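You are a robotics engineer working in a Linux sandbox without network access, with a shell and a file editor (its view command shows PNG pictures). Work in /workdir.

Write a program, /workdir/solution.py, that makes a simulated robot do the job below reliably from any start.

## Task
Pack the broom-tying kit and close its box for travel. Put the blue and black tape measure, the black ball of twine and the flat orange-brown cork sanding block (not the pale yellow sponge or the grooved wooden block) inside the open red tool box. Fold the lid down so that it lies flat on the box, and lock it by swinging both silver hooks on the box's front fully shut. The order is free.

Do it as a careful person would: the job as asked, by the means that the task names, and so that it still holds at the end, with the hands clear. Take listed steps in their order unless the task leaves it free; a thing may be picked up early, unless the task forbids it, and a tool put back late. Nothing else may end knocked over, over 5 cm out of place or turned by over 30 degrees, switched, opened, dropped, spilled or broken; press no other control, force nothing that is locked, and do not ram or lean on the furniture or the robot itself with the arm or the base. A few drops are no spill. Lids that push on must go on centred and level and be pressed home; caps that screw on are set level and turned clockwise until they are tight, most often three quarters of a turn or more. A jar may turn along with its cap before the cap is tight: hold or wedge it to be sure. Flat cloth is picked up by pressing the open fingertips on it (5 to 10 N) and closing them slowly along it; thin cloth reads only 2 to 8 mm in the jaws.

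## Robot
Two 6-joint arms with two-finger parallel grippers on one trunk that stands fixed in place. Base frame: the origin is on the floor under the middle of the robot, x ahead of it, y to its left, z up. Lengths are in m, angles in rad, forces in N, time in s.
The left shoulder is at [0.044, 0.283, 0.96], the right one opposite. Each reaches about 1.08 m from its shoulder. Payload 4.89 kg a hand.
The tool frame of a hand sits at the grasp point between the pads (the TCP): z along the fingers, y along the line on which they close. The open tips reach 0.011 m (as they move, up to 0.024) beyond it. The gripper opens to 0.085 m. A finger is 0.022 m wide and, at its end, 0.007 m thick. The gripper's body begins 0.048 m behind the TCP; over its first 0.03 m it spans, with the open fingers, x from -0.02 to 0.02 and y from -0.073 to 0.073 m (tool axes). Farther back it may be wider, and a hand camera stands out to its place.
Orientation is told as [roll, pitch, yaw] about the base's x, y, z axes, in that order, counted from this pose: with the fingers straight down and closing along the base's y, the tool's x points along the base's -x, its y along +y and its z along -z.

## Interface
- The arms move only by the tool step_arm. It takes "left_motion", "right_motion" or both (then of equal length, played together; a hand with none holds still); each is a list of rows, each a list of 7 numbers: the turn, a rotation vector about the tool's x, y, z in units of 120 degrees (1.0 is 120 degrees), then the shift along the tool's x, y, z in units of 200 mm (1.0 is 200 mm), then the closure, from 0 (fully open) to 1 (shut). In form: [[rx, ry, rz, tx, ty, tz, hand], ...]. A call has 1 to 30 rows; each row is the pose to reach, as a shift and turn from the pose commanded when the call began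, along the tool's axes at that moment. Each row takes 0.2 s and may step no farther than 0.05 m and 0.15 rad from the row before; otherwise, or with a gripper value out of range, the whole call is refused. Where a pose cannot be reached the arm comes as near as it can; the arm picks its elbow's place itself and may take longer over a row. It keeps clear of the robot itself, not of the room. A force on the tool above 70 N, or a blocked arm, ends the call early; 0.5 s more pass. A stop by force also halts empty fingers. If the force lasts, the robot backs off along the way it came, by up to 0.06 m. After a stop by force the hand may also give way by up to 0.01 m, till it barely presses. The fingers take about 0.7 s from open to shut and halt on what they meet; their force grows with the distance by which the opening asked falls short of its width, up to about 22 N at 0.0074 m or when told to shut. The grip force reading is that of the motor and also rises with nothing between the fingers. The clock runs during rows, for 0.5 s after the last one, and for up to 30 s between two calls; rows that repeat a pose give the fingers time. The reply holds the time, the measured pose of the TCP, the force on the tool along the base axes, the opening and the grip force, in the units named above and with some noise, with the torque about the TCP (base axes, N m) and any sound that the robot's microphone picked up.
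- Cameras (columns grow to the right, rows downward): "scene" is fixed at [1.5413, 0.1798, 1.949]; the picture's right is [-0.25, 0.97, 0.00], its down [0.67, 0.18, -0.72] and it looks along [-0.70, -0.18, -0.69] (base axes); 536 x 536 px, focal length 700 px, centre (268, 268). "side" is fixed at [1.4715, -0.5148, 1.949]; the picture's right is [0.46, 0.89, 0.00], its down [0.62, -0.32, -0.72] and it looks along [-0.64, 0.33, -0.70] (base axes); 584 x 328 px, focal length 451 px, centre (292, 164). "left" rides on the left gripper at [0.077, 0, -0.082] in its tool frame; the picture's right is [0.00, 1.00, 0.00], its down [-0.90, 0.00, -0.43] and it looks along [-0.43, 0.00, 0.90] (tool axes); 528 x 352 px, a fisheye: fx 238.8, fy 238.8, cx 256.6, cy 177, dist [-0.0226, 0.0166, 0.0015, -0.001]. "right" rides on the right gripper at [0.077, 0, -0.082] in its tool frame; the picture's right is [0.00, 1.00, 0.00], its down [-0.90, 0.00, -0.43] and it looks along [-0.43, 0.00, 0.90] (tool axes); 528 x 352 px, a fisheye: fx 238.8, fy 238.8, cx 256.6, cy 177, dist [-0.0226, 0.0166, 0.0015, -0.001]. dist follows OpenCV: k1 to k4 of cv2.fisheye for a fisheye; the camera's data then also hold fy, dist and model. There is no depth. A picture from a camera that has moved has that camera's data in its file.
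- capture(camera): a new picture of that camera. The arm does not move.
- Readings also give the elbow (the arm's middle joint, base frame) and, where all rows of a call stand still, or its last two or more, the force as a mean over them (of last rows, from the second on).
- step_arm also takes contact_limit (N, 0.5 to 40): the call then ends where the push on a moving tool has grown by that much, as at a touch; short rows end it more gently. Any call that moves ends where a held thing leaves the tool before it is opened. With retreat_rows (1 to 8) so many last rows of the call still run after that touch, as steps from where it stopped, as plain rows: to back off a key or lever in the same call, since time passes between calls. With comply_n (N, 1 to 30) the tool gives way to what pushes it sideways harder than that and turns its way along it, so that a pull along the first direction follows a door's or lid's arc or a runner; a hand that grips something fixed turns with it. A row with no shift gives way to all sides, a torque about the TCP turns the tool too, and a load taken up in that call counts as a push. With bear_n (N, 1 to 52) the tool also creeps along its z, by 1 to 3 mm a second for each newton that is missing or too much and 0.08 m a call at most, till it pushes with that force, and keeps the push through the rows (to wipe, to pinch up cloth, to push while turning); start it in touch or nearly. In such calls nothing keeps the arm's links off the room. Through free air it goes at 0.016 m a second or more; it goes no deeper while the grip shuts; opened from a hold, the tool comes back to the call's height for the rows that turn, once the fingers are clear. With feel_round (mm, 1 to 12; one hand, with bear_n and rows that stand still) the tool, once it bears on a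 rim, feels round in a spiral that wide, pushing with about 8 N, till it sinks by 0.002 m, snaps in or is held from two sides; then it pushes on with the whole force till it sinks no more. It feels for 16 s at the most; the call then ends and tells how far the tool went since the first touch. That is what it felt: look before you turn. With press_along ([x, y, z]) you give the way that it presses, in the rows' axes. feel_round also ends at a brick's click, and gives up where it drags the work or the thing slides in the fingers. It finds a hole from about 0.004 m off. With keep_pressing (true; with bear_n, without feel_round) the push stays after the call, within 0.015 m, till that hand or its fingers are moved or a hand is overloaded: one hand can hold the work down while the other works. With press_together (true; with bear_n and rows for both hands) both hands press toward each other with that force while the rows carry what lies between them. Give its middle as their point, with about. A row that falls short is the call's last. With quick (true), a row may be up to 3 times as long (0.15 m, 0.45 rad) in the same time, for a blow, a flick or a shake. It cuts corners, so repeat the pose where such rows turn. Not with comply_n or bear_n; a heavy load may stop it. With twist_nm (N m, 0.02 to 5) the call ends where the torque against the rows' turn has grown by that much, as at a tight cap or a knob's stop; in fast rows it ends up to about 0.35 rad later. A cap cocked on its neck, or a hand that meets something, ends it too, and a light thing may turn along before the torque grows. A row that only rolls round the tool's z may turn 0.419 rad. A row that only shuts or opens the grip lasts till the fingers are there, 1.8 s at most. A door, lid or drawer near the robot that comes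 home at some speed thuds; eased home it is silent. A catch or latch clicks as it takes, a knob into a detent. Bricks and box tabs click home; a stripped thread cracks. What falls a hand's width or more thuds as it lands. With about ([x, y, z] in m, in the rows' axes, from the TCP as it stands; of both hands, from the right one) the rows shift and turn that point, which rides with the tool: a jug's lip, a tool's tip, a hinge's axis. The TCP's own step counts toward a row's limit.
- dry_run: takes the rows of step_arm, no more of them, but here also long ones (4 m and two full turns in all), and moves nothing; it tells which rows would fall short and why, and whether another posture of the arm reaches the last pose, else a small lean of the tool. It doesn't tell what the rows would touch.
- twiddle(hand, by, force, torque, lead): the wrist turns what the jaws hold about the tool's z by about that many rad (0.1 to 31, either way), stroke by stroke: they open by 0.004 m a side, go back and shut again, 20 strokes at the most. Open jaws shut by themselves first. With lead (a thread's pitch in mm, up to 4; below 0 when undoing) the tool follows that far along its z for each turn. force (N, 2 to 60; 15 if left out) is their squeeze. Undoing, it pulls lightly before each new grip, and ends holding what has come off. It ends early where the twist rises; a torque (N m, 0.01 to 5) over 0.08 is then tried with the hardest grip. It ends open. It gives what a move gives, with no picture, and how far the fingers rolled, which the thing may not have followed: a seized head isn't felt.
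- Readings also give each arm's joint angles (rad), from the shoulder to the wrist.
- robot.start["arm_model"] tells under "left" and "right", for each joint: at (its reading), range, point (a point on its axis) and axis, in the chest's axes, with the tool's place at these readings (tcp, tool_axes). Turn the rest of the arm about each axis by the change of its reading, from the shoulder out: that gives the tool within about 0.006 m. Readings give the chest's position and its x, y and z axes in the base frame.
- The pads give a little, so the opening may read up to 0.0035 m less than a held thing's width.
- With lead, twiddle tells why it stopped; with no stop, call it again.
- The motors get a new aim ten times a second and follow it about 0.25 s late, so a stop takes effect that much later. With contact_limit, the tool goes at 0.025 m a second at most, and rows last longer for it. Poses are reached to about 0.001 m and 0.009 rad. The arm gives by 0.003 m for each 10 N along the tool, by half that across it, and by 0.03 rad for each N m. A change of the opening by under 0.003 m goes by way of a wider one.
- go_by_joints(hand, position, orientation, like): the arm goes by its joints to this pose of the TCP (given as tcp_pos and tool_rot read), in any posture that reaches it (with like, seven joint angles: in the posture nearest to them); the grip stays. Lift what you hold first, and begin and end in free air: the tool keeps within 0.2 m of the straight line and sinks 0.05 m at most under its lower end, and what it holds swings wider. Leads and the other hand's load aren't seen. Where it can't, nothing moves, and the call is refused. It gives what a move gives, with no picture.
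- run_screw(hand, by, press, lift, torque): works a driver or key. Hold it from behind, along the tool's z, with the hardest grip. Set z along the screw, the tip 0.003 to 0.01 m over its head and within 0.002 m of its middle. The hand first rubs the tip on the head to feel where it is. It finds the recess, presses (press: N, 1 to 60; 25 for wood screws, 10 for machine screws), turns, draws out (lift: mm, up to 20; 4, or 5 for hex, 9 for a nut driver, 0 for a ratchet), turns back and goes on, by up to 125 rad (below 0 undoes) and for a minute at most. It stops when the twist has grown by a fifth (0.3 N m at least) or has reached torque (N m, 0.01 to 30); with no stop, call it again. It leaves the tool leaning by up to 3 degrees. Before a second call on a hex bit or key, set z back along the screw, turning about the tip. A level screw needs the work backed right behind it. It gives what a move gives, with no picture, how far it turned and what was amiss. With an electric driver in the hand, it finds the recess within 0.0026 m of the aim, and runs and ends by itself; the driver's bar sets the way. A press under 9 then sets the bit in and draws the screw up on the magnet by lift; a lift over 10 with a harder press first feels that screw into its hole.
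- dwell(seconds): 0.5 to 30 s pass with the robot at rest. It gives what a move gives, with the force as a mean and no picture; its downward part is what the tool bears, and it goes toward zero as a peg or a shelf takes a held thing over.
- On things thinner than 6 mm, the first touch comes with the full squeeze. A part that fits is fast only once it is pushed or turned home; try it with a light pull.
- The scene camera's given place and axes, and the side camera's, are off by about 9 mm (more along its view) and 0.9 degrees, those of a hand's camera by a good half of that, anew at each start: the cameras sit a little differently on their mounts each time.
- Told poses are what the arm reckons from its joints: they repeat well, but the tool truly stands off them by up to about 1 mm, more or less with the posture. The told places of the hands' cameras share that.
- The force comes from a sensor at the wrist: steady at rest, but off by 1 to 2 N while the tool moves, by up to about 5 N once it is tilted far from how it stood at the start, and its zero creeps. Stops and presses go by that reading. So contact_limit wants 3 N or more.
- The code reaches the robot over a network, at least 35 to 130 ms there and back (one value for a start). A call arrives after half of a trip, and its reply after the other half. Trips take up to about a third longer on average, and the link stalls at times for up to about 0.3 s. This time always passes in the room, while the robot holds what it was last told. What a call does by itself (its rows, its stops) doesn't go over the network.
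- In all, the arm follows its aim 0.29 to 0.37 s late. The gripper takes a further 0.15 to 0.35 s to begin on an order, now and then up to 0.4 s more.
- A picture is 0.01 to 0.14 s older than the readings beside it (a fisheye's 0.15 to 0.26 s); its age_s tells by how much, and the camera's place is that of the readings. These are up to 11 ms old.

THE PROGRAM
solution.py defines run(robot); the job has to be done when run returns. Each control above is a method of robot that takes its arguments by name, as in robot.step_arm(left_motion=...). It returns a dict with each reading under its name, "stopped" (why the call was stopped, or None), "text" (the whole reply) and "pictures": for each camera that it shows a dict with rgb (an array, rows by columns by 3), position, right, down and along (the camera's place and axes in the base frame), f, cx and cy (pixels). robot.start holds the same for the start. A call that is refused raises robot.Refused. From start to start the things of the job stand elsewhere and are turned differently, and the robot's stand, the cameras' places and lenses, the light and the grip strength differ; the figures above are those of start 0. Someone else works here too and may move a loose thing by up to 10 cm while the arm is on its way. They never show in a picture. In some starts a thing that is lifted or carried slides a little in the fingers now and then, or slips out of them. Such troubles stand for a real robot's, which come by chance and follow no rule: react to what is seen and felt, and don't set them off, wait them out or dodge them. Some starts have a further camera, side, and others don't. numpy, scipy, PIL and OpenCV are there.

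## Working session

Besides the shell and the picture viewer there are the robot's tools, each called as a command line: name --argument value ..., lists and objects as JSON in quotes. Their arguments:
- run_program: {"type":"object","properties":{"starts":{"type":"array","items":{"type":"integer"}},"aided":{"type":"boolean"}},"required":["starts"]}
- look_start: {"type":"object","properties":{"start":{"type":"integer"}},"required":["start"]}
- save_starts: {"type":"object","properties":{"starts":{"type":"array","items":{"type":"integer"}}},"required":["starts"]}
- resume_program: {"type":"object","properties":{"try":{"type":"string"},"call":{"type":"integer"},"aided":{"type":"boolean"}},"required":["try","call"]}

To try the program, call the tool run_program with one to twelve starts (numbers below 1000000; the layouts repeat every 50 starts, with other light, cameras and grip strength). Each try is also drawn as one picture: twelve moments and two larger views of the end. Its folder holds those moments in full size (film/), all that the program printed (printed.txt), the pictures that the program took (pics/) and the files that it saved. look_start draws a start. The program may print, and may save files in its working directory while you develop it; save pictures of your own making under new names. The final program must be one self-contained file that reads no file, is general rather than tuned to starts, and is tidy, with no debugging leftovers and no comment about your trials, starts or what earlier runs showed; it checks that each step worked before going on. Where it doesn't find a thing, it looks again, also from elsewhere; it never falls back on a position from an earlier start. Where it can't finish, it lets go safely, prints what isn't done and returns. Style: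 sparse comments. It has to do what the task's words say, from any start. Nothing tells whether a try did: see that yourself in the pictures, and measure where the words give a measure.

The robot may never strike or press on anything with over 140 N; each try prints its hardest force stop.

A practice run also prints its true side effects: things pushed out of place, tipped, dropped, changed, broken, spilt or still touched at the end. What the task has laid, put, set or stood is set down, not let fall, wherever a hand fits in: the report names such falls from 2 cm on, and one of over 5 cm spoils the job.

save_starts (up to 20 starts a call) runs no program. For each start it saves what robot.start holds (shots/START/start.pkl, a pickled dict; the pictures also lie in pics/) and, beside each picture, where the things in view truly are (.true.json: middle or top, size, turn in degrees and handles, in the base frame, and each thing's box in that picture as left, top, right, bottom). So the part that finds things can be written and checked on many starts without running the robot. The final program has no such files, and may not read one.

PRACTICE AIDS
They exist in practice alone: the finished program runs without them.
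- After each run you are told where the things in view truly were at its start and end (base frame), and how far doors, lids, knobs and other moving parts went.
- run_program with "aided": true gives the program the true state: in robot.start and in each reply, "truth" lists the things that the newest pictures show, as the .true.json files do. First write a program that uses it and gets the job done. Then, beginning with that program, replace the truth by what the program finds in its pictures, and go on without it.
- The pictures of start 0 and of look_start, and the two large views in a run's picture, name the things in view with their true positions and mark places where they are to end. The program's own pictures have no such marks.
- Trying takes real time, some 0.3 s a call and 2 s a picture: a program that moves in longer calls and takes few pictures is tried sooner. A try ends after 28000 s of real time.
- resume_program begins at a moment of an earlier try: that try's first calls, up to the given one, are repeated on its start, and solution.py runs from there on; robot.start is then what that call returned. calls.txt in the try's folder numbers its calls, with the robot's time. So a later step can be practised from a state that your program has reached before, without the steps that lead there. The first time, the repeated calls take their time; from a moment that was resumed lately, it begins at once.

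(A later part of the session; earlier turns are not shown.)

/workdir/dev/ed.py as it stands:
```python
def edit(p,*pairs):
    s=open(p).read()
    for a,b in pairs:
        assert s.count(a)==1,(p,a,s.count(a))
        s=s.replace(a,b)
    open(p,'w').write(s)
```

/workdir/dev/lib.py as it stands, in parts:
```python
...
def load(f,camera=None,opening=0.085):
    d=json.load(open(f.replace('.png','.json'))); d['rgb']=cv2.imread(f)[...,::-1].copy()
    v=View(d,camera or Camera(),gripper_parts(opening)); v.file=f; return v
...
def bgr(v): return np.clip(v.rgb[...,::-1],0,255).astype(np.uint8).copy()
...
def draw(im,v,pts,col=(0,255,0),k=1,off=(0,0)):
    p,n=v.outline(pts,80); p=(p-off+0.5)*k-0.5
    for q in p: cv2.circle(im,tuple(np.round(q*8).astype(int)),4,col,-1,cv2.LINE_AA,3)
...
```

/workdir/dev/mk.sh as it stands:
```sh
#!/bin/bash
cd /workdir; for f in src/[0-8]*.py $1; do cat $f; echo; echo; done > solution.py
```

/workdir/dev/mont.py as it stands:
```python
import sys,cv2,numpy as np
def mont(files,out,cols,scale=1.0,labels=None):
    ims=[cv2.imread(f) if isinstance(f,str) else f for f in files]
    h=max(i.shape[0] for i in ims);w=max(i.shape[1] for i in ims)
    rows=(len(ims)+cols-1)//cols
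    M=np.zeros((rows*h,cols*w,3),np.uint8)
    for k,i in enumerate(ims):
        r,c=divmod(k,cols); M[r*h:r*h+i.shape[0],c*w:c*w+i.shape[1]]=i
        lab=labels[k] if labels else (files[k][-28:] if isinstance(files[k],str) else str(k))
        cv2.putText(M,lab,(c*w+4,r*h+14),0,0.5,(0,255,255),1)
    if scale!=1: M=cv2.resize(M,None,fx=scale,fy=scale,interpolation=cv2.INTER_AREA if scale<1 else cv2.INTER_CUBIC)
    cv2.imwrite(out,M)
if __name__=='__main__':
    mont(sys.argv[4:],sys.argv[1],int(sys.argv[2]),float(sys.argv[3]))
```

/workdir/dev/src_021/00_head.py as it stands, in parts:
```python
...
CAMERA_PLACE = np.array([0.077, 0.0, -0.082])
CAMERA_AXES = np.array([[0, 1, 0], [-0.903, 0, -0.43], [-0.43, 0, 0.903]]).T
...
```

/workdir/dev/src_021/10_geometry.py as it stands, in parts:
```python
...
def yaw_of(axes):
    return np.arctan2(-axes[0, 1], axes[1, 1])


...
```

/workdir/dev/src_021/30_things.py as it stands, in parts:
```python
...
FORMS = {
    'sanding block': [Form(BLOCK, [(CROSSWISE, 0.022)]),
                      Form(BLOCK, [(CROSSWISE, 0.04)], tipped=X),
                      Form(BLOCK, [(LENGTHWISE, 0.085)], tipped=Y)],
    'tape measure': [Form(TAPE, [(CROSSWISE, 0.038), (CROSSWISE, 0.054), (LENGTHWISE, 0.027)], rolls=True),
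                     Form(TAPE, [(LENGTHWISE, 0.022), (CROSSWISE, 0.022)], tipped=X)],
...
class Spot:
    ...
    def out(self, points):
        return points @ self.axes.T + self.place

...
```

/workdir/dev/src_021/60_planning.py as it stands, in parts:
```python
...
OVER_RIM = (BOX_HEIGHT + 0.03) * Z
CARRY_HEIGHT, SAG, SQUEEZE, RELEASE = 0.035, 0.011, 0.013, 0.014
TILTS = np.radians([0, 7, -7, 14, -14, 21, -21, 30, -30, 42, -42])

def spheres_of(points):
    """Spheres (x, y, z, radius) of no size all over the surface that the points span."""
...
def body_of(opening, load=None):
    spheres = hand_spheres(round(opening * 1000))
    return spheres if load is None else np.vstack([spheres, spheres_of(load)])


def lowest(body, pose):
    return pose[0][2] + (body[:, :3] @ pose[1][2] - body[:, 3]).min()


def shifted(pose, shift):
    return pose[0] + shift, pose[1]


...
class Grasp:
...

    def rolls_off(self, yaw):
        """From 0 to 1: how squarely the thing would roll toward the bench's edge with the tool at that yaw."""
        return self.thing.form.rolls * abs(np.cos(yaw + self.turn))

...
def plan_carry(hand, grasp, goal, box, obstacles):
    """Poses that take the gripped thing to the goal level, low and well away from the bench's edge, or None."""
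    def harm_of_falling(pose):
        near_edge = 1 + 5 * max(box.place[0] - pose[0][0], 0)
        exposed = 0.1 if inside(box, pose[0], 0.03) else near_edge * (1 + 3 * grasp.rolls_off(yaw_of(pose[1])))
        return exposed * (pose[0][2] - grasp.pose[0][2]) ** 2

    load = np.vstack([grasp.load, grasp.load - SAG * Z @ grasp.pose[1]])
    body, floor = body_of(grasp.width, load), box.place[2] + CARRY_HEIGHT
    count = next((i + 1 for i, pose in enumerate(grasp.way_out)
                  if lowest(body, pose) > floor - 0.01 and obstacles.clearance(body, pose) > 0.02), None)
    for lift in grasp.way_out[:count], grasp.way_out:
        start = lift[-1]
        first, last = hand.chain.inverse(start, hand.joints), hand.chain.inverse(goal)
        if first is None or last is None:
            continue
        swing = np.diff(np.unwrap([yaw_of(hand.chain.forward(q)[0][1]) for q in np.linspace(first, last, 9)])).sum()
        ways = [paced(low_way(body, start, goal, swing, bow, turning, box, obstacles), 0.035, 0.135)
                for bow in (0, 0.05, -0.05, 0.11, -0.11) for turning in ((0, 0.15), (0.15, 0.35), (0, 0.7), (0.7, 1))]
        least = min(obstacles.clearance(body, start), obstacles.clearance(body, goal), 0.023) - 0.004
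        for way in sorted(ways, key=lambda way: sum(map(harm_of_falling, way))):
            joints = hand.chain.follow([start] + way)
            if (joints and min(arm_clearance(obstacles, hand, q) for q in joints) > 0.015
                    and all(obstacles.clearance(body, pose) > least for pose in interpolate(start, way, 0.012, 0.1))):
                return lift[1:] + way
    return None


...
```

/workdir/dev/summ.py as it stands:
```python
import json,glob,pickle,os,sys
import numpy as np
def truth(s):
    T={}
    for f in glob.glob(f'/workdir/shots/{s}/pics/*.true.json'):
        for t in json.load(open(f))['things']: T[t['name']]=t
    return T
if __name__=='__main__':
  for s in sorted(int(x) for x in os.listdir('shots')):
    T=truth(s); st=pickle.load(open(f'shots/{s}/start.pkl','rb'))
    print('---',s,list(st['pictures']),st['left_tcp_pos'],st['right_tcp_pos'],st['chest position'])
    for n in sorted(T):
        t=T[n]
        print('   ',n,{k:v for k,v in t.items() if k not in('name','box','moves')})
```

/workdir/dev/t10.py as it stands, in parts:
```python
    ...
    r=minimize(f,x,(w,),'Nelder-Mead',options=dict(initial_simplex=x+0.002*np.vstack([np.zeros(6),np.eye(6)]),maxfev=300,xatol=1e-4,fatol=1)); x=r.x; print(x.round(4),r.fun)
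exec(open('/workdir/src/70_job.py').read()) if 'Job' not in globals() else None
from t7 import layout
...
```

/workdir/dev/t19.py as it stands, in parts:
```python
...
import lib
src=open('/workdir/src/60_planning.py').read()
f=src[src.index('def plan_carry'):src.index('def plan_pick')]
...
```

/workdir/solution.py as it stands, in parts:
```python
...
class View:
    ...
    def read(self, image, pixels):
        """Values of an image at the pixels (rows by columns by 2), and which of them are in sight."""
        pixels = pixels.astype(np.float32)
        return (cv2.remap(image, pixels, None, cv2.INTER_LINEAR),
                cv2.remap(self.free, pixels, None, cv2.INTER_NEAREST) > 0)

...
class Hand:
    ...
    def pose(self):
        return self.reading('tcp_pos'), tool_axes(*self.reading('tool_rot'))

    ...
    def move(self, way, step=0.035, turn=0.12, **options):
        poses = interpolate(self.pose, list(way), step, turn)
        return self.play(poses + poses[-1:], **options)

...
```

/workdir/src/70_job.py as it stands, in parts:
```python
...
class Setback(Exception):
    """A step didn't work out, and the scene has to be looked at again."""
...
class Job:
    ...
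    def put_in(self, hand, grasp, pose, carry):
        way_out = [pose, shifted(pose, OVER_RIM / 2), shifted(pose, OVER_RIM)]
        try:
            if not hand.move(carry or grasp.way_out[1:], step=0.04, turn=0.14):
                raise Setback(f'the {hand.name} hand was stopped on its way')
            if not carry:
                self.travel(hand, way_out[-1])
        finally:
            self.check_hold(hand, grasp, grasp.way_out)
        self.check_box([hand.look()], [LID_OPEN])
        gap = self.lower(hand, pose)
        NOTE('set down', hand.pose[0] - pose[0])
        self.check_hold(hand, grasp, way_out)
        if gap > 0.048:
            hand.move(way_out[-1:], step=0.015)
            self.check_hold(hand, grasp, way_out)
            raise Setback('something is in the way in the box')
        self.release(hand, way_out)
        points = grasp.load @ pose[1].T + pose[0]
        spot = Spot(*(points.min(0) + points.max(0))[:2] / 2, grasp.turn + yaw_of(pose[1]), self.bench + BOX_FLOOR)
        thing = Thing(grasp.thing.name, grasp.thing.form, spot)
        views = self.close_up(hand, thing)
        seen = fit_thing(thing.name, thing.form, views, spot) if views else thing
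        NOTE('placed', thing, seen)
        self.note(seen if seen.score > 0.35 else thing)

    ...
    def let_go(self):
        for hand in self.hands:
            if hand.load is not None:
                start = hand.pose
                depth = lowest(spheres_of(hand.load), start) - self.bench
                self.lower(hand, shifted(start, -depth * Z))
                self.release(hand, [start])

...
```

```bash
cd /workdir; export OMP_NUM_THREADS=1 OPENBLAS_NUM_THREADS=1; cat > dev/t34.py <<'E'
from lib import *
ims=[]
for f,slides in (('069',(0,0.035,0.05)),('135',(0,0.035,0.05))):
    v=load(f'/workdir/runs/022_start133/pics/{f}_right.png',opening=0.032)
    R=v.told_axes@CAMERA_AXES.T; p=v.told_place-R@CAMERA_PLACE
    im=cv2.resize(np.clip(bgr(v)*1.5,0,255).astype(np.uint8),None,fx=2,fy=2,interpolation=cv2.INTER_CUBIC)
    for s,col in zip(slides,((0,255,0),(0,255,255),(255,255,0))):
        pts=Spot(p[0],p[1],yaw_of(R),p[2]-0.038-s).out(FORMS['tape measure'][0].points)
        draw(im,v,pts,col,2)
    ims.append(im[100:704,280:760])
cv2.imwrite('/workdir/view/t34.png',np.hstack(ims))
E
cd dev; python t34.py; cd ..; grep -h "set down" runs/*/trace.txt | sed 's/.*\[//; s/\]//' | awk -F, '{printf "%.3f\n",$3}' | sort -n | uniq -c | tail -22
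```

```text
      1 -0.003
      2 -0.002
      5 -0.001
     37 -0.000
     61 0.000
     61 0.001
      2 0.002
      7 0.003
      2 0.004
     12 0.005
      3 0.006
      3 0.007
      1 0.008
      1 0.010
      1 0.011
      2 0.013
      1 0.014
      1 0.017
      1 0.033
      3 0.035
      3 0.037
      1 0.068
```

View /workdir/view/t34.png

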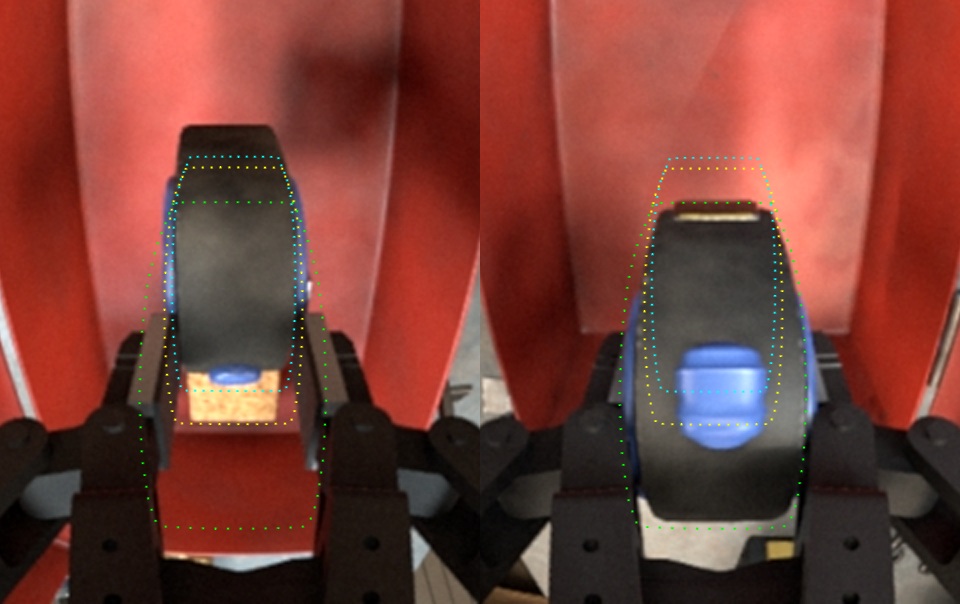

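```bash
cd /workdir; export OMP_NUM_THREADS=1 OPENBLAS_NUM_THREADS=1; python - <<'E'
import sys; sys.path.insert(0,'dev')
from ed import edit
edit('src/60_planning.py',
("CARRY_HEIGHT, SAG, SQUEEZE, RELEASE = 0.035, 0.011, 0.013, 0.014\n","CARRY_HEIGHT, SAG, MOST_SAG, SQUEEZE, RELEASE = 0.035, 0.011, 0.048, 0.013, 0.014\n"),
("""    def rolls_off(self, yaw):""","""    def sagged(self, depth):
        \"\"\"The room that the load takes if it may have slid down in the fingers by that much.\"\"\"
        return np.vstack([self.load, self.load - depth * Z @ self.pose[1]])

    def rolls_off(self, yaw):"""),
("""    load = np.vstack([grasp.load, grasp.load - SAG * Z @ grasp.pose[1]])
    body, floor = body_of(grasp.width, load), box.place[2] + CARRY_HEIGHT
""","""    body, floor = body_of(grasp.width, grasp.sagged(SAG)), box.place[2] + CARRY_HEIGHT
"""))
edit('src/70_job.py',
("""        if gap > 0.048:
            hand.move(way_out[-1:], step=0.015)
""","""        if gap > MOST_SAG:
            hand.load = grasp.sagged(MOST_SAG)
            hand.move([shifted(way_out[-1], MOST_SAG * Z)], step=0.015)
"""),
("raise Setback('something is in the way in the box')","raise Setback(f'the {grasp.thing.name} came to rest too high in the box')"),
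("depth = lowest(spheres_of(hand.load), start) - self.bench","depth = lowest(body_of(hand.opening), start) - self.bench"))
E
diff -r dev/src_021 src; dev/mk.sh
python - <<'E'
s=open('solution.py').read()
s=s.replace("        if gap > MOST_SAG:\n","        FORCED.append(grasp.thing.name)\n        if gap > MOST_SAG or FORCED.count(grasp.thing.name) == 1:\n").replace("DBG=[]","DBG=[]; FORCED=[]")
open('solution.py','w').write(s); print(s.count('FORCED'))
E
```

```text
diff -r dev/src_021/40_finding.py src/40_finding.py
188c188,189
<     cork, blue, dark, red = (f(np.concatenate(tones)).mean() for f in (corkness, blueness, darkness, redness))
---
>     tones = np.concatenate(tones)
>     cork, blue, dark, red = (measure(tones).mean() for measure in (corkness, blueness, darkness, redness))
193c194,197
<     return plain * (ramp(blue, 0.0, 0.04) if name == 'tape measure' else ramp(blue, 0.1, 0.03))
---
>     if name == 'tape measure':
>         return plain * ramp(blue, 0.0, 0.04)
>     matt = ramp(np.percentile(tones[:, 0], 90), 0.05, -0.15)
>     return plain * matt * ramp(blue, 0.1, 0.03)
diff -r dev/src_021/60_planning.py src/60_planning.py
4c4
< CARRY_HEIGHT, SAG, SQUEEZE, RELEASE = 0.035, 0.011, 0.013, 0.014
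---
> CARRY_HEIGHT, SAG, MOST_SAG, SQUEEZE, RELEASE = 0.035, 0.011, 0.048, 0.013, 0.014
102a103,106
>     def sagged(self, depth):
>         """The room that the load takes if it may have slid down in the fingers by that much."""
>         return np.vstack([self.load, self.load - depth * Z @ self.pose[1]])
> 
209,210c213
<     load = np.vstack([grasp.load, grasp.load - SAG * Z @ grasp.pose[1]])
<     body, floor = body_of(grasp.width, load), box.place[2] + CARRY_HEIGHT
---
>     body, floor = body_of(grasp.width, grasp.sagged(SAG)), box.place[2] + CARRY_HEIGHT
diff -r dev/src_021/70_job.py src/70_job.py
331,332c331,333
<         if gap > 0.048:
<             hand.move(way_out[-1:], step=0.015)
---
>         if gap > MOST_SAG:
>             hand.load = grasp.sagged(MOST_SAG)
>             hand.move([shifted(way_out[-1], MOST_SAG * Z)], step=0.015)
334c335
<             raise Setback('something is in the way in the box')
---
>             raise Setback(f'the {grasp.thing.name} came to rest too high in the box')
357c358
<                 depth = lowest(spheres_of(hand.load), start) - self.bench
---
>                 depth = lowest(body_of(hand.opening), start) - self.bench
453c454
<         return reached < 10, hand.look()
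---
>         return reached < 12, hand.look()
3
```

run_program --starts '[133,100]'

```text
start 133: the program ran to its end; ended at 1162 s after 428 calls; force stops 0; side effects: toolbox was pushed out of place; picture: runs/024_start133/film.png
truly, at the start (base frame, m): tape measure middle [0.479, -0.187, 0.893], turned -23.0 degrees; tool box middle [0.652, 0.15, 0.922], turned -90.0 degrees; ball of twine middle [0.607, -0.519, 0.895], turned -4.0 degrees; sanding block middle [0.473, 0.037, 0.875], turned -40.0 degrees; tool box lid middle [0.814, 0.15, 1.07], turned to 105.0 degrees (shut 0.0, open 105.0); left tool box latch middle [0.542, 0.242, 0.955], turned to 60.0 degrees (shut 0.0, open 60.0); right tool box latch middle [0.542, 0.002, 0.955], turned to 60.0 degrees (shut 0.0, open 60.0)
truly, at the end (base frame, m): tape measure middle [0.502, -0.149, 0.897], turned -2.0 degrees; tool box middle [0.558, 0.03, 0.922], turned -88.0 degrees; ball of twine middle [0.558, -0.031, 0.899], turned 21.0 degrees; sanding block middle [0.569, 0.071, 0.879], turned 2.0 degrees; tool box lid middle [0.556, 0.03, 1.017], turned to -0.0 degrees (shut 0.0, open 105.0); left tool box latch middle [0.446, 0.119, 0.955], turned to 60.0 degrees (shut 0.0, open 60.0); right tool box latch middle [0.453, -0.121, 0.955], turned to 60.0 degrees (shut 0.0, open 60.0); drill direction switch middle [0.709, -0.379, 1.024], slid to 0.005 (shut -0.005, open 0.005); cordless drill middle [0.714, -0.379, 0.998], turned 82.0 degrees
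truly, parts that move: tool box lid turns from 0 (shut) to 105 (open) degrees: 105 at the start, -0 to 105 on the way, -0 at the end; left tool box latch turns from 0 (shut) to 60 (open) degrees: 60 at the start, 60 to 60 on the way, 60 at the end; right tool box latch turns from 0 (shut) to 60 (open) degrees: 60 at the start, 60 to 60 on the way, 60 at the end; drill direction switch slides from -5 (shut) to 5 (open) mm: 5 at the start, 5 to 5 on the way, 5 at the end; drill trigger slides from 0 (shut) to 8 (open) mm: -0 at the start, -0 to -0 on the way, -0 at the end; drill chuck turns from 0 (shut) to 360 (open) degrees: 0 at the start, 0 to 0 on the way, 0 at the end; drill battery release latch turns from 0 (shut) to 14 (open) degrees: -0 at the start, -0 to -0 on the way, -0 at the end; broom head bristles turns from 0 (shut) to 28 (open) degrees: 0.1 at the start, 0.1 to 0.1 on the way, 0.1 at the end
Setback: the sanding block came to rest too high in the box
Setback: the ball of twine came to rest too high in the box
Setback: the tape measure slipped out of the fingers
Setback: the tape measure came to rest too high in the box
Setback: the left hand was stopped on its way
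Setback: the left hand was stopped on its way
Setback: the left hand was stopped on its way
Setback: the left hand was stopped on its way
Setback: the left hand was stopped on its way
Not done: the right hook is not shut; the left hook is not shut

start 100: the program ran to its end; ended at 920 s after 332 calls; force stops 0; side effects: none; picture: runs/024_start100/film.png
truly, at the start (base frame, m): tape measure middle [0.7, -0.219, 0.893], turned -70.0 degrees; tool box middle [0.752, 0.15, 0.922], turned -90.0 degrees; ball of twine middle [0.611, -0.476, 0.895], turned 174.0 degrees; sanding block middle [0.811, -0.193, 0.875], turned -99.0 degrees; tool box lid middle [0.914, 0.15, 1.07], turned to 105.0 degrees (shut 0.0, open 105.0); left tool box latch middle [0.642, 0.242, 0.955], turned to 60.0 degrees (shut 0.0, open 60.0); right tool box latch middle [0.642, 0.002, 0.955], turned to 60.0 degrees (shut 0.0, open 60.0)
truly, at the end (base frame, m): tape measure middle [0.749, 0.209, 0.897], turned 90.0 degrees; tool box middle [0.752, 0.15, 0.922], turned -90.0 degrees; ball of twine middle [0.75, 0.049, 0.899], turned 17.0 degrees; sanding block middle [0.844, -0.247, 0.875], turned -99.0 degrees; tool box lid middle [0.914, 0.15, 1.07], turned to 105.0 degrees (shut 0.0, open 105.0); left tool box latch middle [0.642, 0.242, 0.955], turned to 60.0 degrees (shut 0.0, open 60.0); right tool box latch middle [0.642, 0.002, 0.955], turned to 60.0 degrees (shut 0.0, open 60.0)
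truly, parts that move: tool box lid turns from 0 (shut) to 105 (open) degrees: 105 at the start, 105 to 105 on the way, 105 at the end; left tool box latch turns from 0 (shut) to 60 (open) degrees: 60 at the start, 60 to 60 on the way, 60 at the end; right tool box latch turns from 0 (shut) to 60 (open) degrees: 60 at the start, 60 to 60 on the way, 60 at the end; drill chuck turns from 0 (shut) to 360 (open) degrees: 0 at the start, 0 to 0 on the way, 0 at the end; drill direction switch slides from -5 (shut) to 5 (open) mm: 5 at the start, 5 to 5 on the way, 5 at the end; drill trigger slides from 0 (shut) to 8 (open) mm: -0 at the start, -0 to -0 on the way, -0 at the end; drill battery release latch turns from 0 (shut) to 14 (open) degrees: -0 at the start, -0 to -0 on the way, -0 at the end; broom head bristles turns from 0 (shut) to 28 (open) degrees: 0.1 at the start, 0.1 to 0.1 on the way, 0.1 at the end
Setback: the sanding block is not where it was
Setback: the tape measure came to rest too high in the box
Setback: the ball of twine came to rest too high in the box
NoRoom: no room for the sanding block
NoRoom: no room for the sanding block
NoRoom: no room for the sanding block
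NoRoom: no room for the sanding block
NoRoom: no room for the sanding block
Not done: the sanding block is not in the box; the lid is not down; the right hook is not shut; the left hook is not shut
```

```bash
cd /workdir; grep "^#" runs/024_start133/trace.txt | grep -vE "route|^# look|^# check|^# joint|^# carry|^# drill" | cut -c1-140 | head -75
```

```text
# calibrated 0.8604 1376
# box (0.6511,0.1501,0.2) 0.3251 1.833
# found sand/f0 (0.4739,0.0368,139.6) s=0.76 | next sand/f0 (0.7071,0.5810,93.7) s=0.35
# found tape/f0 (0.4799,-0.1867,158.0) s=0.72 | next
# found ball/f0 (0.6081,-0.5189,0.0) s=0.72 | next ball/f0 (0.3672,0.5919,0.0) s=0.22
# plan sanding block right 0 0.062 0.085 -14 0.02493
# box check (0.6524,0.1560,-0.7) 0.222 1.833
# set down [0.0005, 0.0002, 0.0002]
# SETBACK Setback: the sanding block came to rest too high in the box
# box (0.6511,0.1501,0.2) 0.3213 1.833
# box check (0.6502,0.1492,0.3) 0.3648 1.833
# found sand/f0 (0.4728,0.0381,139.8) s=0.76 | next sand/f2 (0.4526,0.0565,23.2) s=0.23
# found tape/f0 (0.4804,-0.1867,-22.2) s=0.72 | next
# found ball/f0 (0.6084,-0.5190,0.0) s=0.72 | next ball/f0 (0.7126,-0.8303,0.0) s=0.27
# plan sanding block right 0 0.062 0.085 21 0.02192
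# box check (0.6511,0.1476,-0.1) 0.3657 1.833
# set down [0.0002, 0.0005, 0.0095]
# placed sand/f0 (0.6650,0.1893,-179.7) s=0.00 sand/f0 (0.6661,0.1891,-179.6) s=0.71
# plan ball of twine right 0 0.07519 0.085 0 0.02456
# box check (0.6516,0.1503,0.0) 0.2615 1.833
# set down [-0.0003, 0.0001, 0.0008]
# SETBACK Setback: the ball of twine came to rest too high in the box
# box (0.6508,0.1499,0.2) 0.3129 1.833
# box check (0.6499,0.1490,0.3) 0.3709 1.833
# found sand/f0 (0.6637,0.1894,0.3) s=0.73 | next sand/f2 (0.6705,0.1885,1.3) s=0.28
# found tape/f0 (0.4804,-0.1868,157.8) s=0.72 | next
# found ball/f0 (0.6096,-0.5185,0.0) s=0.72 | next ball/f1 (0.9933,-0.6392,7.7) s=0.28
# plan tape measure left 0 0.032 0.056 -30 0.08909
# SETBACK Setback: the tape measure slipped out of the fingers
# box (0.6510,0.1501,0.2) 0.32 1.833
# box check (0.6500,0.1489,0.2) 0.3723 1.833
# found sand/f0 (0.6637,0.1893,0.4) s=0.73 | next sand/f2 (0.6703,0.1883,2.9) s=0.27
# found tape/f0 (0.4890,-0.1514,-3.3) s=0.71 | next
# found ball/f0 (0.6097,-0.5182,0.0) s=0.72 | next ball/f1 (0.9923,-0.6386,6.4) s=0.28
# plan tape measure left 0 0.032 0.056 30 0.03626
# box check (0.6492,0.1462,-0.9) 0.233 1.833
# set down [-0.0007, 0.0003, 0.0393]
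# SETBACK Setback: the tape measure came to rest too high in the box
# box (0.5576,0.0298,1.9) 0.3616 1.833
# box check (0.5564,0.0293,2.0) 0.3849 1.833
# found sand/f0 (0.5695,0.0700,2.0) s=0.71 | next sand/f0 (0.7069,0.5812,94.3) s=0.35
# found tape/f0 (0.5000,-0.1539,1.3) s=0.59 | next
# found ball/f0 (0.6095,-0.5183,0.0) s=0.71 | next ball/f0 (0.7130,-0.8311,0.0) s=0.24
# plan ball of twine right 0 0.07467 0.085 0 0.04001
# box check (0.5593,0.0305,1.5) 0.2854 1.833
# set down [0.0002, -0.0004, 0.0006]
# placed ball/f0 (0.5585,-0.0306,24.5) s=0.00 ball/f0 (0.5590,-0.0306,0.0) s=0.69
# box check (0.5567,0.0290,1.9) 0.378 1.833
# found sand/f0 (0.5690,0.0698,1.9) s=0.72 | next sand/f2 (0.5750,0.0654,64.2) s=0.34
# found tape/f0 (0.4988,-0.1526,-1.5) s=0.30 | next
# found ball/f0 (0.5576,-0.0319,0.0) s=0.67 | next ball/f0 (0.3380,0.0071,0.0) s=0.26
# box check (0.5552,0.0297,1.9) 0.4325 0
# SETBACK Setback: the left hand was stopped on its way
# box (0.5566,0.0300,1.9) 0.4085 0
# box check (0.5552,0.0296,1.9) 0.4305 0
# SETBACK Setback: the left hand was stopped on its way
# box (0.5567,0.0301,1.9) 0.4109 0
# box check (0.5551,0.0297,1.9) 0.4302 0
# SETBACK Setback: the left hand was stopped on its way
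# box (0.5566,0.0301,1.9) 0.4104 0
# box check (0.5552,0.0297,1.9) 0.4313 0
# SETBACK Setback: the left hand was stopped on its way
# box (0.5566,0.0300,1.9) 0.4054 0
# box check (0.5552,0.0295,1.9) 0.4296 0
# SETBACK Setback: the left hand was stopped on its way
```

View /workdir/runs/024_start133/film.png

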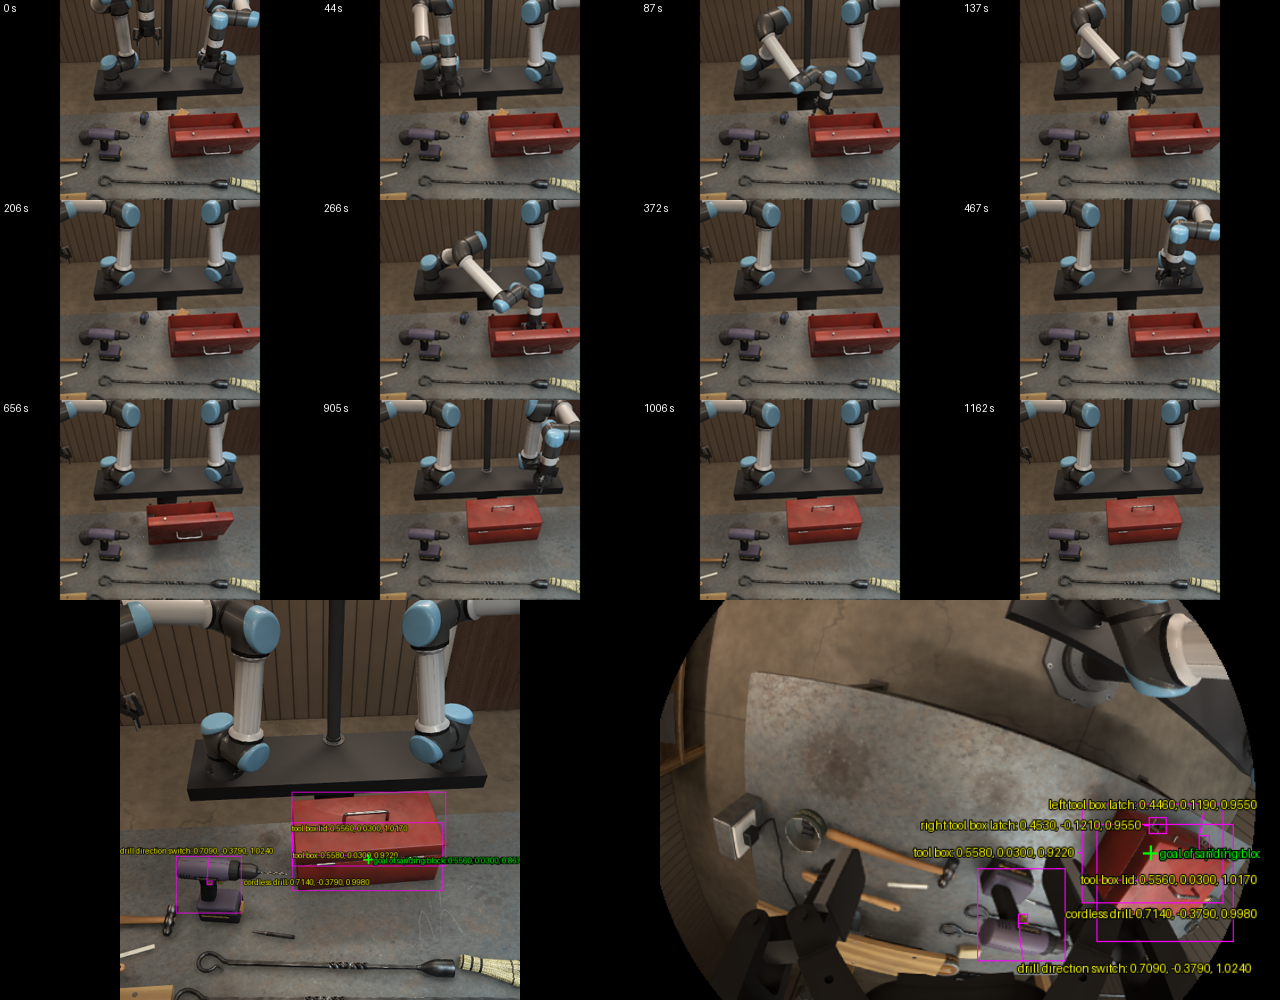

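```bash
cd /workdir; n=$(grep -n "set down \[-0.0007, 0.0003, 0.0393\]" runs/024_start133/trace.txt | cut -d: -f1); sed -n "$((n-16)),$((n+14))p" runs/024_start133/trace.txt | cut -c1-260; echo; grep -B3 -A1 "SETBACK Setback: the left hand was stopped" runs/024_start133/trace.txt | head -6 | cut -c1-420; grep -n "ROUTE" src/*.py
```

```text
# plan tape measure left 0 0.032 0.056 30 0.03626
    554.0 l [0.451, 0.1497, 1.1413] [-0.002, -0.396, 0.002] F [-0.6, -1.2, 1.4] w 0.0559 0.2   
    559.5 l [0.5096, -0.105, 1.0294] [-0.028, 0.365, -0.08] F [-0.3, -1.2, -0.2] w 0.0559 0.1   
    561.6 l [0.4963, -0.1516, 0.9858] [0.002, 0.522, -0.058] F [0.2, -0.8, -0.5] w 0.0559 0.1   
# look 61 left
# check tape/f0 (0.4865,-0.1528,-3.7) s=0.64 0.002917
# joint tape/f0 (0.4882,-0.1515,-3.7) s=0.70 0.001036
# carry [[0.4962, -0.1518, 0.9115, 0.9983, 0.0], [0.4962, -0.1518, 0.9265, 0.9983, 0.0], [0.4962, -0.1518, 0.9415, 0.9983, 0.0], [0.5033, -0.1408, 0.9444, 0.9821, 0.0], [0.5104, -0.1298, 0.9512, 0.949, 0.0], [0.5174, -0.1188, 0.9796, 0.8994, 0.0], [0.5239, -0.
    568.0 l [0.4894, -0.151, 0.8983] [0.002, 0.522, -0.058] F [-0.2, -0.6, 0.6] w 0.0559 0.0 {'contact_limit': 5}  
# look 62 left
    570.2 l [0.4894, -0.1511, 0.8984] [0.004, 0.522, -0.058] F [0.2, -1.0, 0.7] w 0.0318 41.5   
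    575.3 l [0.6033, 0.2895, 1.0508] [-0.004, 0.522, -0.78] F [0.5, -1.3, -2.4] w 0.0318 41.2   
# look 63 left
# box check (0.6492,0.1462,-0.9) 0.233 1.833
    581.0 l [0.604, 0.2889, 0.9416] [-0.004, 0.522, -0.782] F [0.5, -1.5, -1.8] w 0.0318 41.3 {'contact_limit': 5} stopped in row 24 (left hand): the force on the tool changed by as much as was asked; the commanded pose now lies on the row's line, as far along
    582.3 l [0.6039, 0.2891, 0.9417] [-0.004, 0.522, -0.782] F [0.3, -1.3, -1.6] w 0.0318 40.7 {'contact_limit': 6} stopped in row 4 (left hand): the force on the tool changed by as much as was asked; the commanded pose now lies on the row's line, as far along
# set down [-0.0007, 0.0003, 0.0393]
    585.4 l [0.6046, 0.2883, 1.1002] [0.005, 0.527, -0.787] F [0.5, -1.2, -3.1] w 0.0318 40.3   
    591.0 l [0.5216, -0.1177, 1.0057] [-0.009, 0.478, -0.116] F [4.2, 11.9, 21.2] w 0.0318 41.5   
    592.5 l [0.5037, -0.1487, 1.0053] [-0.021, 0.494, -0.065] F [9.1, 13.9, 36.3] w 0.0318 41.0   
    593.6 l [0.5038, -0.1495, 1.0057] [-0.016, 0.499, -0.058] F [-1.7, 2.2, 1.8] w 0.0318 40.5 {'contact_limit': 5} stopped in row 3 (left hand): the force on the tool changed by as much as was asked; the commanded pose now lies on the row's line, as far along
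    595.9 l [0.5038, -0.1496, 1.0059] [-0.012, 0.499, -0.056] F [-0.4, -1.6, -0.7] w 0.0477 0.1   
    597.2 l [0.496, -0.1515, 0.9857] [-0.014, 0.517, -0.065] F [-0.5, -1.5, -0.3] w 0.0477 0.1   
# SETBACK Setback: the tape measure came to rest too high in the box
    599.3 l [0.4961, -0.1515, 0.9857] [-0.004, 0.517, -0.059] F [-0.1, -1.2, 0.0] w 0.0851 0.0   
    603.9 l [0.5525, 0.1502, 1.2183] [-0.001, 0.005, -0.005] F [-1.0, -0.8, 0.1] w 0.0851 0.0   
# look 64 left
    606.7 l [0.5502, 0.2195, 1.2005] [-0.006, 0.0, 1.0] F [-0.7, -1.3, 0.4] w 0.0851 0.1   
# look 65 left
    611.4 l [0.5491, 0.3006, 1.1401] [0.0, -0.546, 0.0] F [-0.8, -1.2, 1.1] w 0.0851 0.1   
# look 66 left

# box check (0.5552,0.0297,1.9) 0.4325 0
    802.9 l [0.357, 0.0223, 1.1406] [0.005, -0.4, 0.03] F [-0.8, -1.2, 0.7] w 0.0 32.4   
    807.0 l [0.3678, -0.1504, 1.0752] [0.726, -0.494, -0.358] F [1.1, -1.7, 1.0] w 0.0 31.9   left hand out of reach, approached as far as the arm can: row 17 (row 17: the arm would meet the other arm; short by 0.004 m and 0.017 rad)
# SETBACK Setback: the left hand was stopped on its way
    809.6 l [0.3678, -0.1502, 1.0753] [0.726, -0.494, -0.358] F [1.0, -1.6, 1.3] w 0.0851 0.1   
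--
src/01_debug.py:2:ROUTE=[]
src/60_planning.py:80:                ROUTE[:] = [margin, scatter, shares]
src/70_job.py:81:        if ROUTE[0] < 0.03: NOTE('route', ROUTE)
```

```bash
cd /workdir; grep "^#" runs/024_start100/trace.txt | grep -vE "route|^# look|^# joint|^# carry|^# box" | cut -c1-120 | head -48; cat dev/t18.py; cat dev/lay.py | head -60
```

```text
# calibrated 0.8611 1537
# drill (0.8144,-0.3819,81.3) [np.float64(0.46657192697517386)]
# found sand/f0 (0.8114,-0.1922,82.0) s=0.71 | next sand/f0 (0.8089,0.5805,93.5) s=0.18
# found tape/f0 (0.6993,-0.2189,111.4) s=0.68 | next tape/f0 (0.9395,0.6864,22.6) s=0.01
# found ball/f0 (0.6093,-0.4735,0.0) s=0.61 | next ball/f0 (0.8080,-0.8343,0.0) s=0.26
# plan sanding block right 0 0.062 0.085 -30 0.01666
# check sand/f0 (0.8112,-0.1930,81.4) s=0.69 0.0008713
# check sand/f0 (0.8121,-0.1966,95.3) s=0.13 0.004482
# SETBACK Setback: the sanding block is not where it was
# drill (0.8150,-0.3828,82.7) [np.float64(0.4281843469498005)]
# found sand/f0 (0.8453,-0.2466,80.7) s=0.71 | next sand/f2 (0.8279,-0.2678,-10.5) s=0.17
# found tape/f0 (0.6993,-0.2189,111.5) s=0.71 | next tape/f0 (0.9356,0.7054,-35.3) s=0.01
# found ball/f0 (0.6092,-0.4735,0.0) s=0.61 | next ball/f0 (0.8072,-0.8301,0.0) s=0.23
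# plan tape measure left 0 0.032 0.056 -7 0.06279
# check tape/f0 (0.6981,-0.2212,111.2) s=0.66 0.002625
# check tape/f0 (0.7017,-0.2220,116.6) s=0.61 0.003918
# set down [-0.0002, 0.0002, 0.0006]
# SETBACK Setback: the tape measure came to rest too high in the box
# drill (0.8153,-0.3830,82.2) [np.float64(0.4205326757026804)]
# found sand/f0 (0.8448,-0.2468,80.8) s=0.67 | next sand/f2 (0.8302,-0.2255,170.0) s=0.17
# found tape/f0 (0.6996,-0.2188,111.2) s=0.71 | next tape/f0 (0.9350,0.7052,-33.7) s=0.02
# found ball/f0 (0.6091,-0.4735,0.0) s=0.61 | next ball/f0 (0.8056,-0.8330,0.0) s=0.25
# plan tape measure right 0 0.032 0.056 30 0.05761
# check tape/f0 (0.6987,-0.2178,111.5) s=0.67 0.001305
# set down [-0.0003, 0.0003, -0.0001]
# placed tape/f0 (0.7491,0.2084,-89.9) s=0.00 tape/f0 (0.7503,0.2110,-87.1) s=0.56
# plan ball of twine right 0 0.07519 0.085 7 0.08438
# check ball/f0 (0.6125,-0.4777,0.0) s=0.47 0.005466
# check ball/f0 (0.6207,-0.4776,0.0) s=0.36 0.01236
# set down [0.0002, 0.0003, 0.0006]
# SETBACK Setback: the ball of twine came to rest too high in the box
# drill (0.8139,-0.3824,81.1) [np.float64(0.42840237357537675)]
# found sand/f0 (0.8447,-0.2469,80.7) s=0.69 | next sand/f2 (0.8303,-0.2261,-10.0) s=0.17
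# found tape/f0 (0.7501,0.2106,94.2) s=0.50 | next tape/f0 (0.9358,0.7057,-35.3) s=0.02
# found ball/f0 (0.6075,-0.4721,0.0) s=0.60 | next ball/f0 (0.8057,-0.8300,0.0) s=0.24
# plan ball of twine right 0 0.07467 0.085 0 0.1133
# check ball/f0 (0.6056,-0.4761,0.0) s=0.57 0.004373
# check ball/f0 (0.6051,-0.4758,0.0) s=0.42 0.004393
# set down [0.0002, -0.0004, 0.0003]
# placed ball/f0 (0.7493,0.0484,-157.4) s=0.00 ball/f0 (0.7507,0.0491,0.0) s=0.73
# SETBACK NoRoom: no room for the sanding block
# drill (0.8135,-0.3827,81.4) [np.float64(0.4406886085436658)]
# found sand/f0 (0.8451,-0.2470,80.4) s=0.68 | next sand/f2 (0.8299,-0.2255,-12.4) s=0.17
# found tape/f0 (0.7497,0.2105,92.6) s=0.51 | next tape/f0 (0.9365,0.7057,-37.2) s=0.01
# found ball/f0 (0.7493,0.0486,0.0) s=0.65 | next ball/f0 (0.7608,0.2088,0.0) s=0.05
# SETBACK NoRoom: no room for the sanding block
# drill (0.8139,-0.3828,80.9) [np.float64(0.4295447160951417)]
# found sand/f0 (0.8450,-0.2464,80.9) s=0.68 | next sand/f2 (0.8298,-0.2244,169.0) s=0.17
from lib import *
from t7 import layout, jiggle
src=open('/workdir/dev/t13.py').read(); exec(src[src.index('class R:'):src.index('seen=set()')])
OUT=[];CARRY=[]
def cs(c):
    hi=c[(c[:,2]>0.965)&(c[:,4]<0.5)]
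    return f'c{len(c)}/hi{len(hi)}'+(f'/x{hi[:,0].min():.2f}/r{hi[:,3].mean():.1f}/z{c[:,2].max()-0.86:.2f}' if len(hi) else '')
class FV:
    def past(s,*a): return s
Hand.look=lambda s:FV()
def NOTE(*a):
    if a[0]=='route': a[1][1] and OUT.append(f'R{a[1][0]}/{a[1][1]}')
    if a[0]=='plan': OUT.append(f'{a[1][:4]}:{a[2][0]},r{min(a[7],.099)*1000:.0f}')
    if a[0]=='carry': OUT.append('NOCARRY' if a[1] is None else cs(a[1])); CARRY.append(a[1])
    if a[0]=='SETBACK': OUT.append(f'!!{a[1]}')
Job.survey=lambda s:[s.pictures(h,[viewpoint(*p) for p in VIEWPOINTS[h.name]]) for h in (s.left,s.right)]
Job.find_things=lambda s,v:True; Job.close_up=lambda s,h,t,k=0:[]
_mr=Job.drag
def mr(s,t):
    P=[]; pl=Hand.play
    def rec(h,poses,**o):
        if 'bear_n' in o: P.append(poses[-1][0]-h.pose[0])
        return pl(h,poses,**o)
    Hand.play=rec
    try: _mr(s,t)
    finally: Hand.play=pl
    OUT.append(f'DRAG{np.round(P,3).tolist()}')
    if P: s.note(Thing(t.name,t.form,Spot(*(t.spot.place+P[0])[:2],t.spot.yaw,0.86)))
Job.drag=mr
def fit_thing(n,f,v,sp): return Thing(n,f,sp,0.7)
def hook_angle(*a): return 0.001
import lib; lib.NOTE,lib.fit_thing,lib.hook_angle=NOTE,fit_thing,hook_angle
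_pick=Job.grip; _play=Hand.play
def pick(s,h,g): h.w=g.width; _pick(s,h,g)
def play2(s,poses,**o):
    if o.get('contact_limit')==3.5: poses=[shifted(poses[-1],0.012*Z)]
    r=_play(s,poses,**o)
    if getattr(s,'w',0) and (1-s.closure)*MAX_OPENING<s.w: s.reply[s.name+'_grip_width']=s.w
    return r
_rel=Job.release
def rel(s,h,w): _rel(s,h,w); h.w=0
Job.grip=pick; Hand.play=play2; Job.release=rel
import io,contextlib
PP=plan_place
if __name__=='__main__':
  for s in map(int,sys.argv[1:]):
    L=layout(s%50)
    if s>=50: jiggle(s,*L)
    if os.environ.get('NEED'): ROOM_NEEDED.update({k:0.001 for k in ROOM_NEEDED}); lib.plan_place=(lambda f:lambda h,g,b,o,k,s:f(h,g,b,o,0.13 if inside(b,g.thing.centre) else 0,s))(PP)
    hands,box,drill,things=L; OUT.clear(); t=time.time()
    j=Job(R(hands[0].robot.start)); j.box,j.drill,j.bench,j.things=box,drill,0.86,things
    with contextlib.redirect_stdout(io.StringIO()) as f: j.work()
    extra=[l for l in f.getvalue().split('\n') if l and not l.startswith(('Done','Setback','NoRoom'))]
    print(s,*OUT[:12],*extra[:4],round(time.time()-t),flush=True)
import sys; sys.path.insert(0,'dev')
from summ import *
import cv2
M=np.full((900,1400,3),255,np.uint8)
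def P(x,y): return (int(400-y*1200),int(400-x*1200))
for s in range(40):
    T=truth(s); st=pickle.load(open(f'shots/{s}/start.pkl','rb'))
    b=np.array(T['tool box']['centre'])
    print(s,b,T['tool box']['yaw'],T['tool box']['size'],T['tool box lid']['now'],T['left tool box latch']['now'],T['right tool box latch']['now'],'side' in st['pictures'],[ (n[:4],np.round(np.array(T[n]['centre'])-b,3)[:2].tolist(),T[n]['size'],T[n]['tilt']) for n in ('tape measure','ball of twine','sanding block') if n in T], [n for n in T if n not in ('tape measure','ball of twine','sanding block','tool box','tool box lid','left tool box latch','right tool box latch') and 'drill' not in n])
    for n,c in (('tape measure',(255,0,0)),('ball of twine',(0,0,0)),('sanding block',(0,128,255)),('tool box',(0,0,255)),('cordless drill',(128,0,128))):
        if n not in T: continue
        t=T[n];p=np.array(t['centre'])-b;a=np.radians(t['yaw']);u=np.array([np.cos(a),np.sin(a)]);v=np.array([-u[1],u[0]])
        pts=[P(*(p[:2]+i*u*t['size'][0]/2+j*v*t['size'][1]/2)) for i,j in((1,1),(1,-1),(-1,-1),(-1,1))]
        if n=='ball of twine': cv2.circle(M,P(*p[:2]),int(.0365*1200),c,1)
        else: cv2.polylines(M,[np.array(pts)],True,c,1)
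        cv2.putText(M,str(s),P(*p[:2]),0,0.4,c,1)
cv2.imwrite('view/b.png',cv2.flip(M,-1)[::-1,::-1])
```

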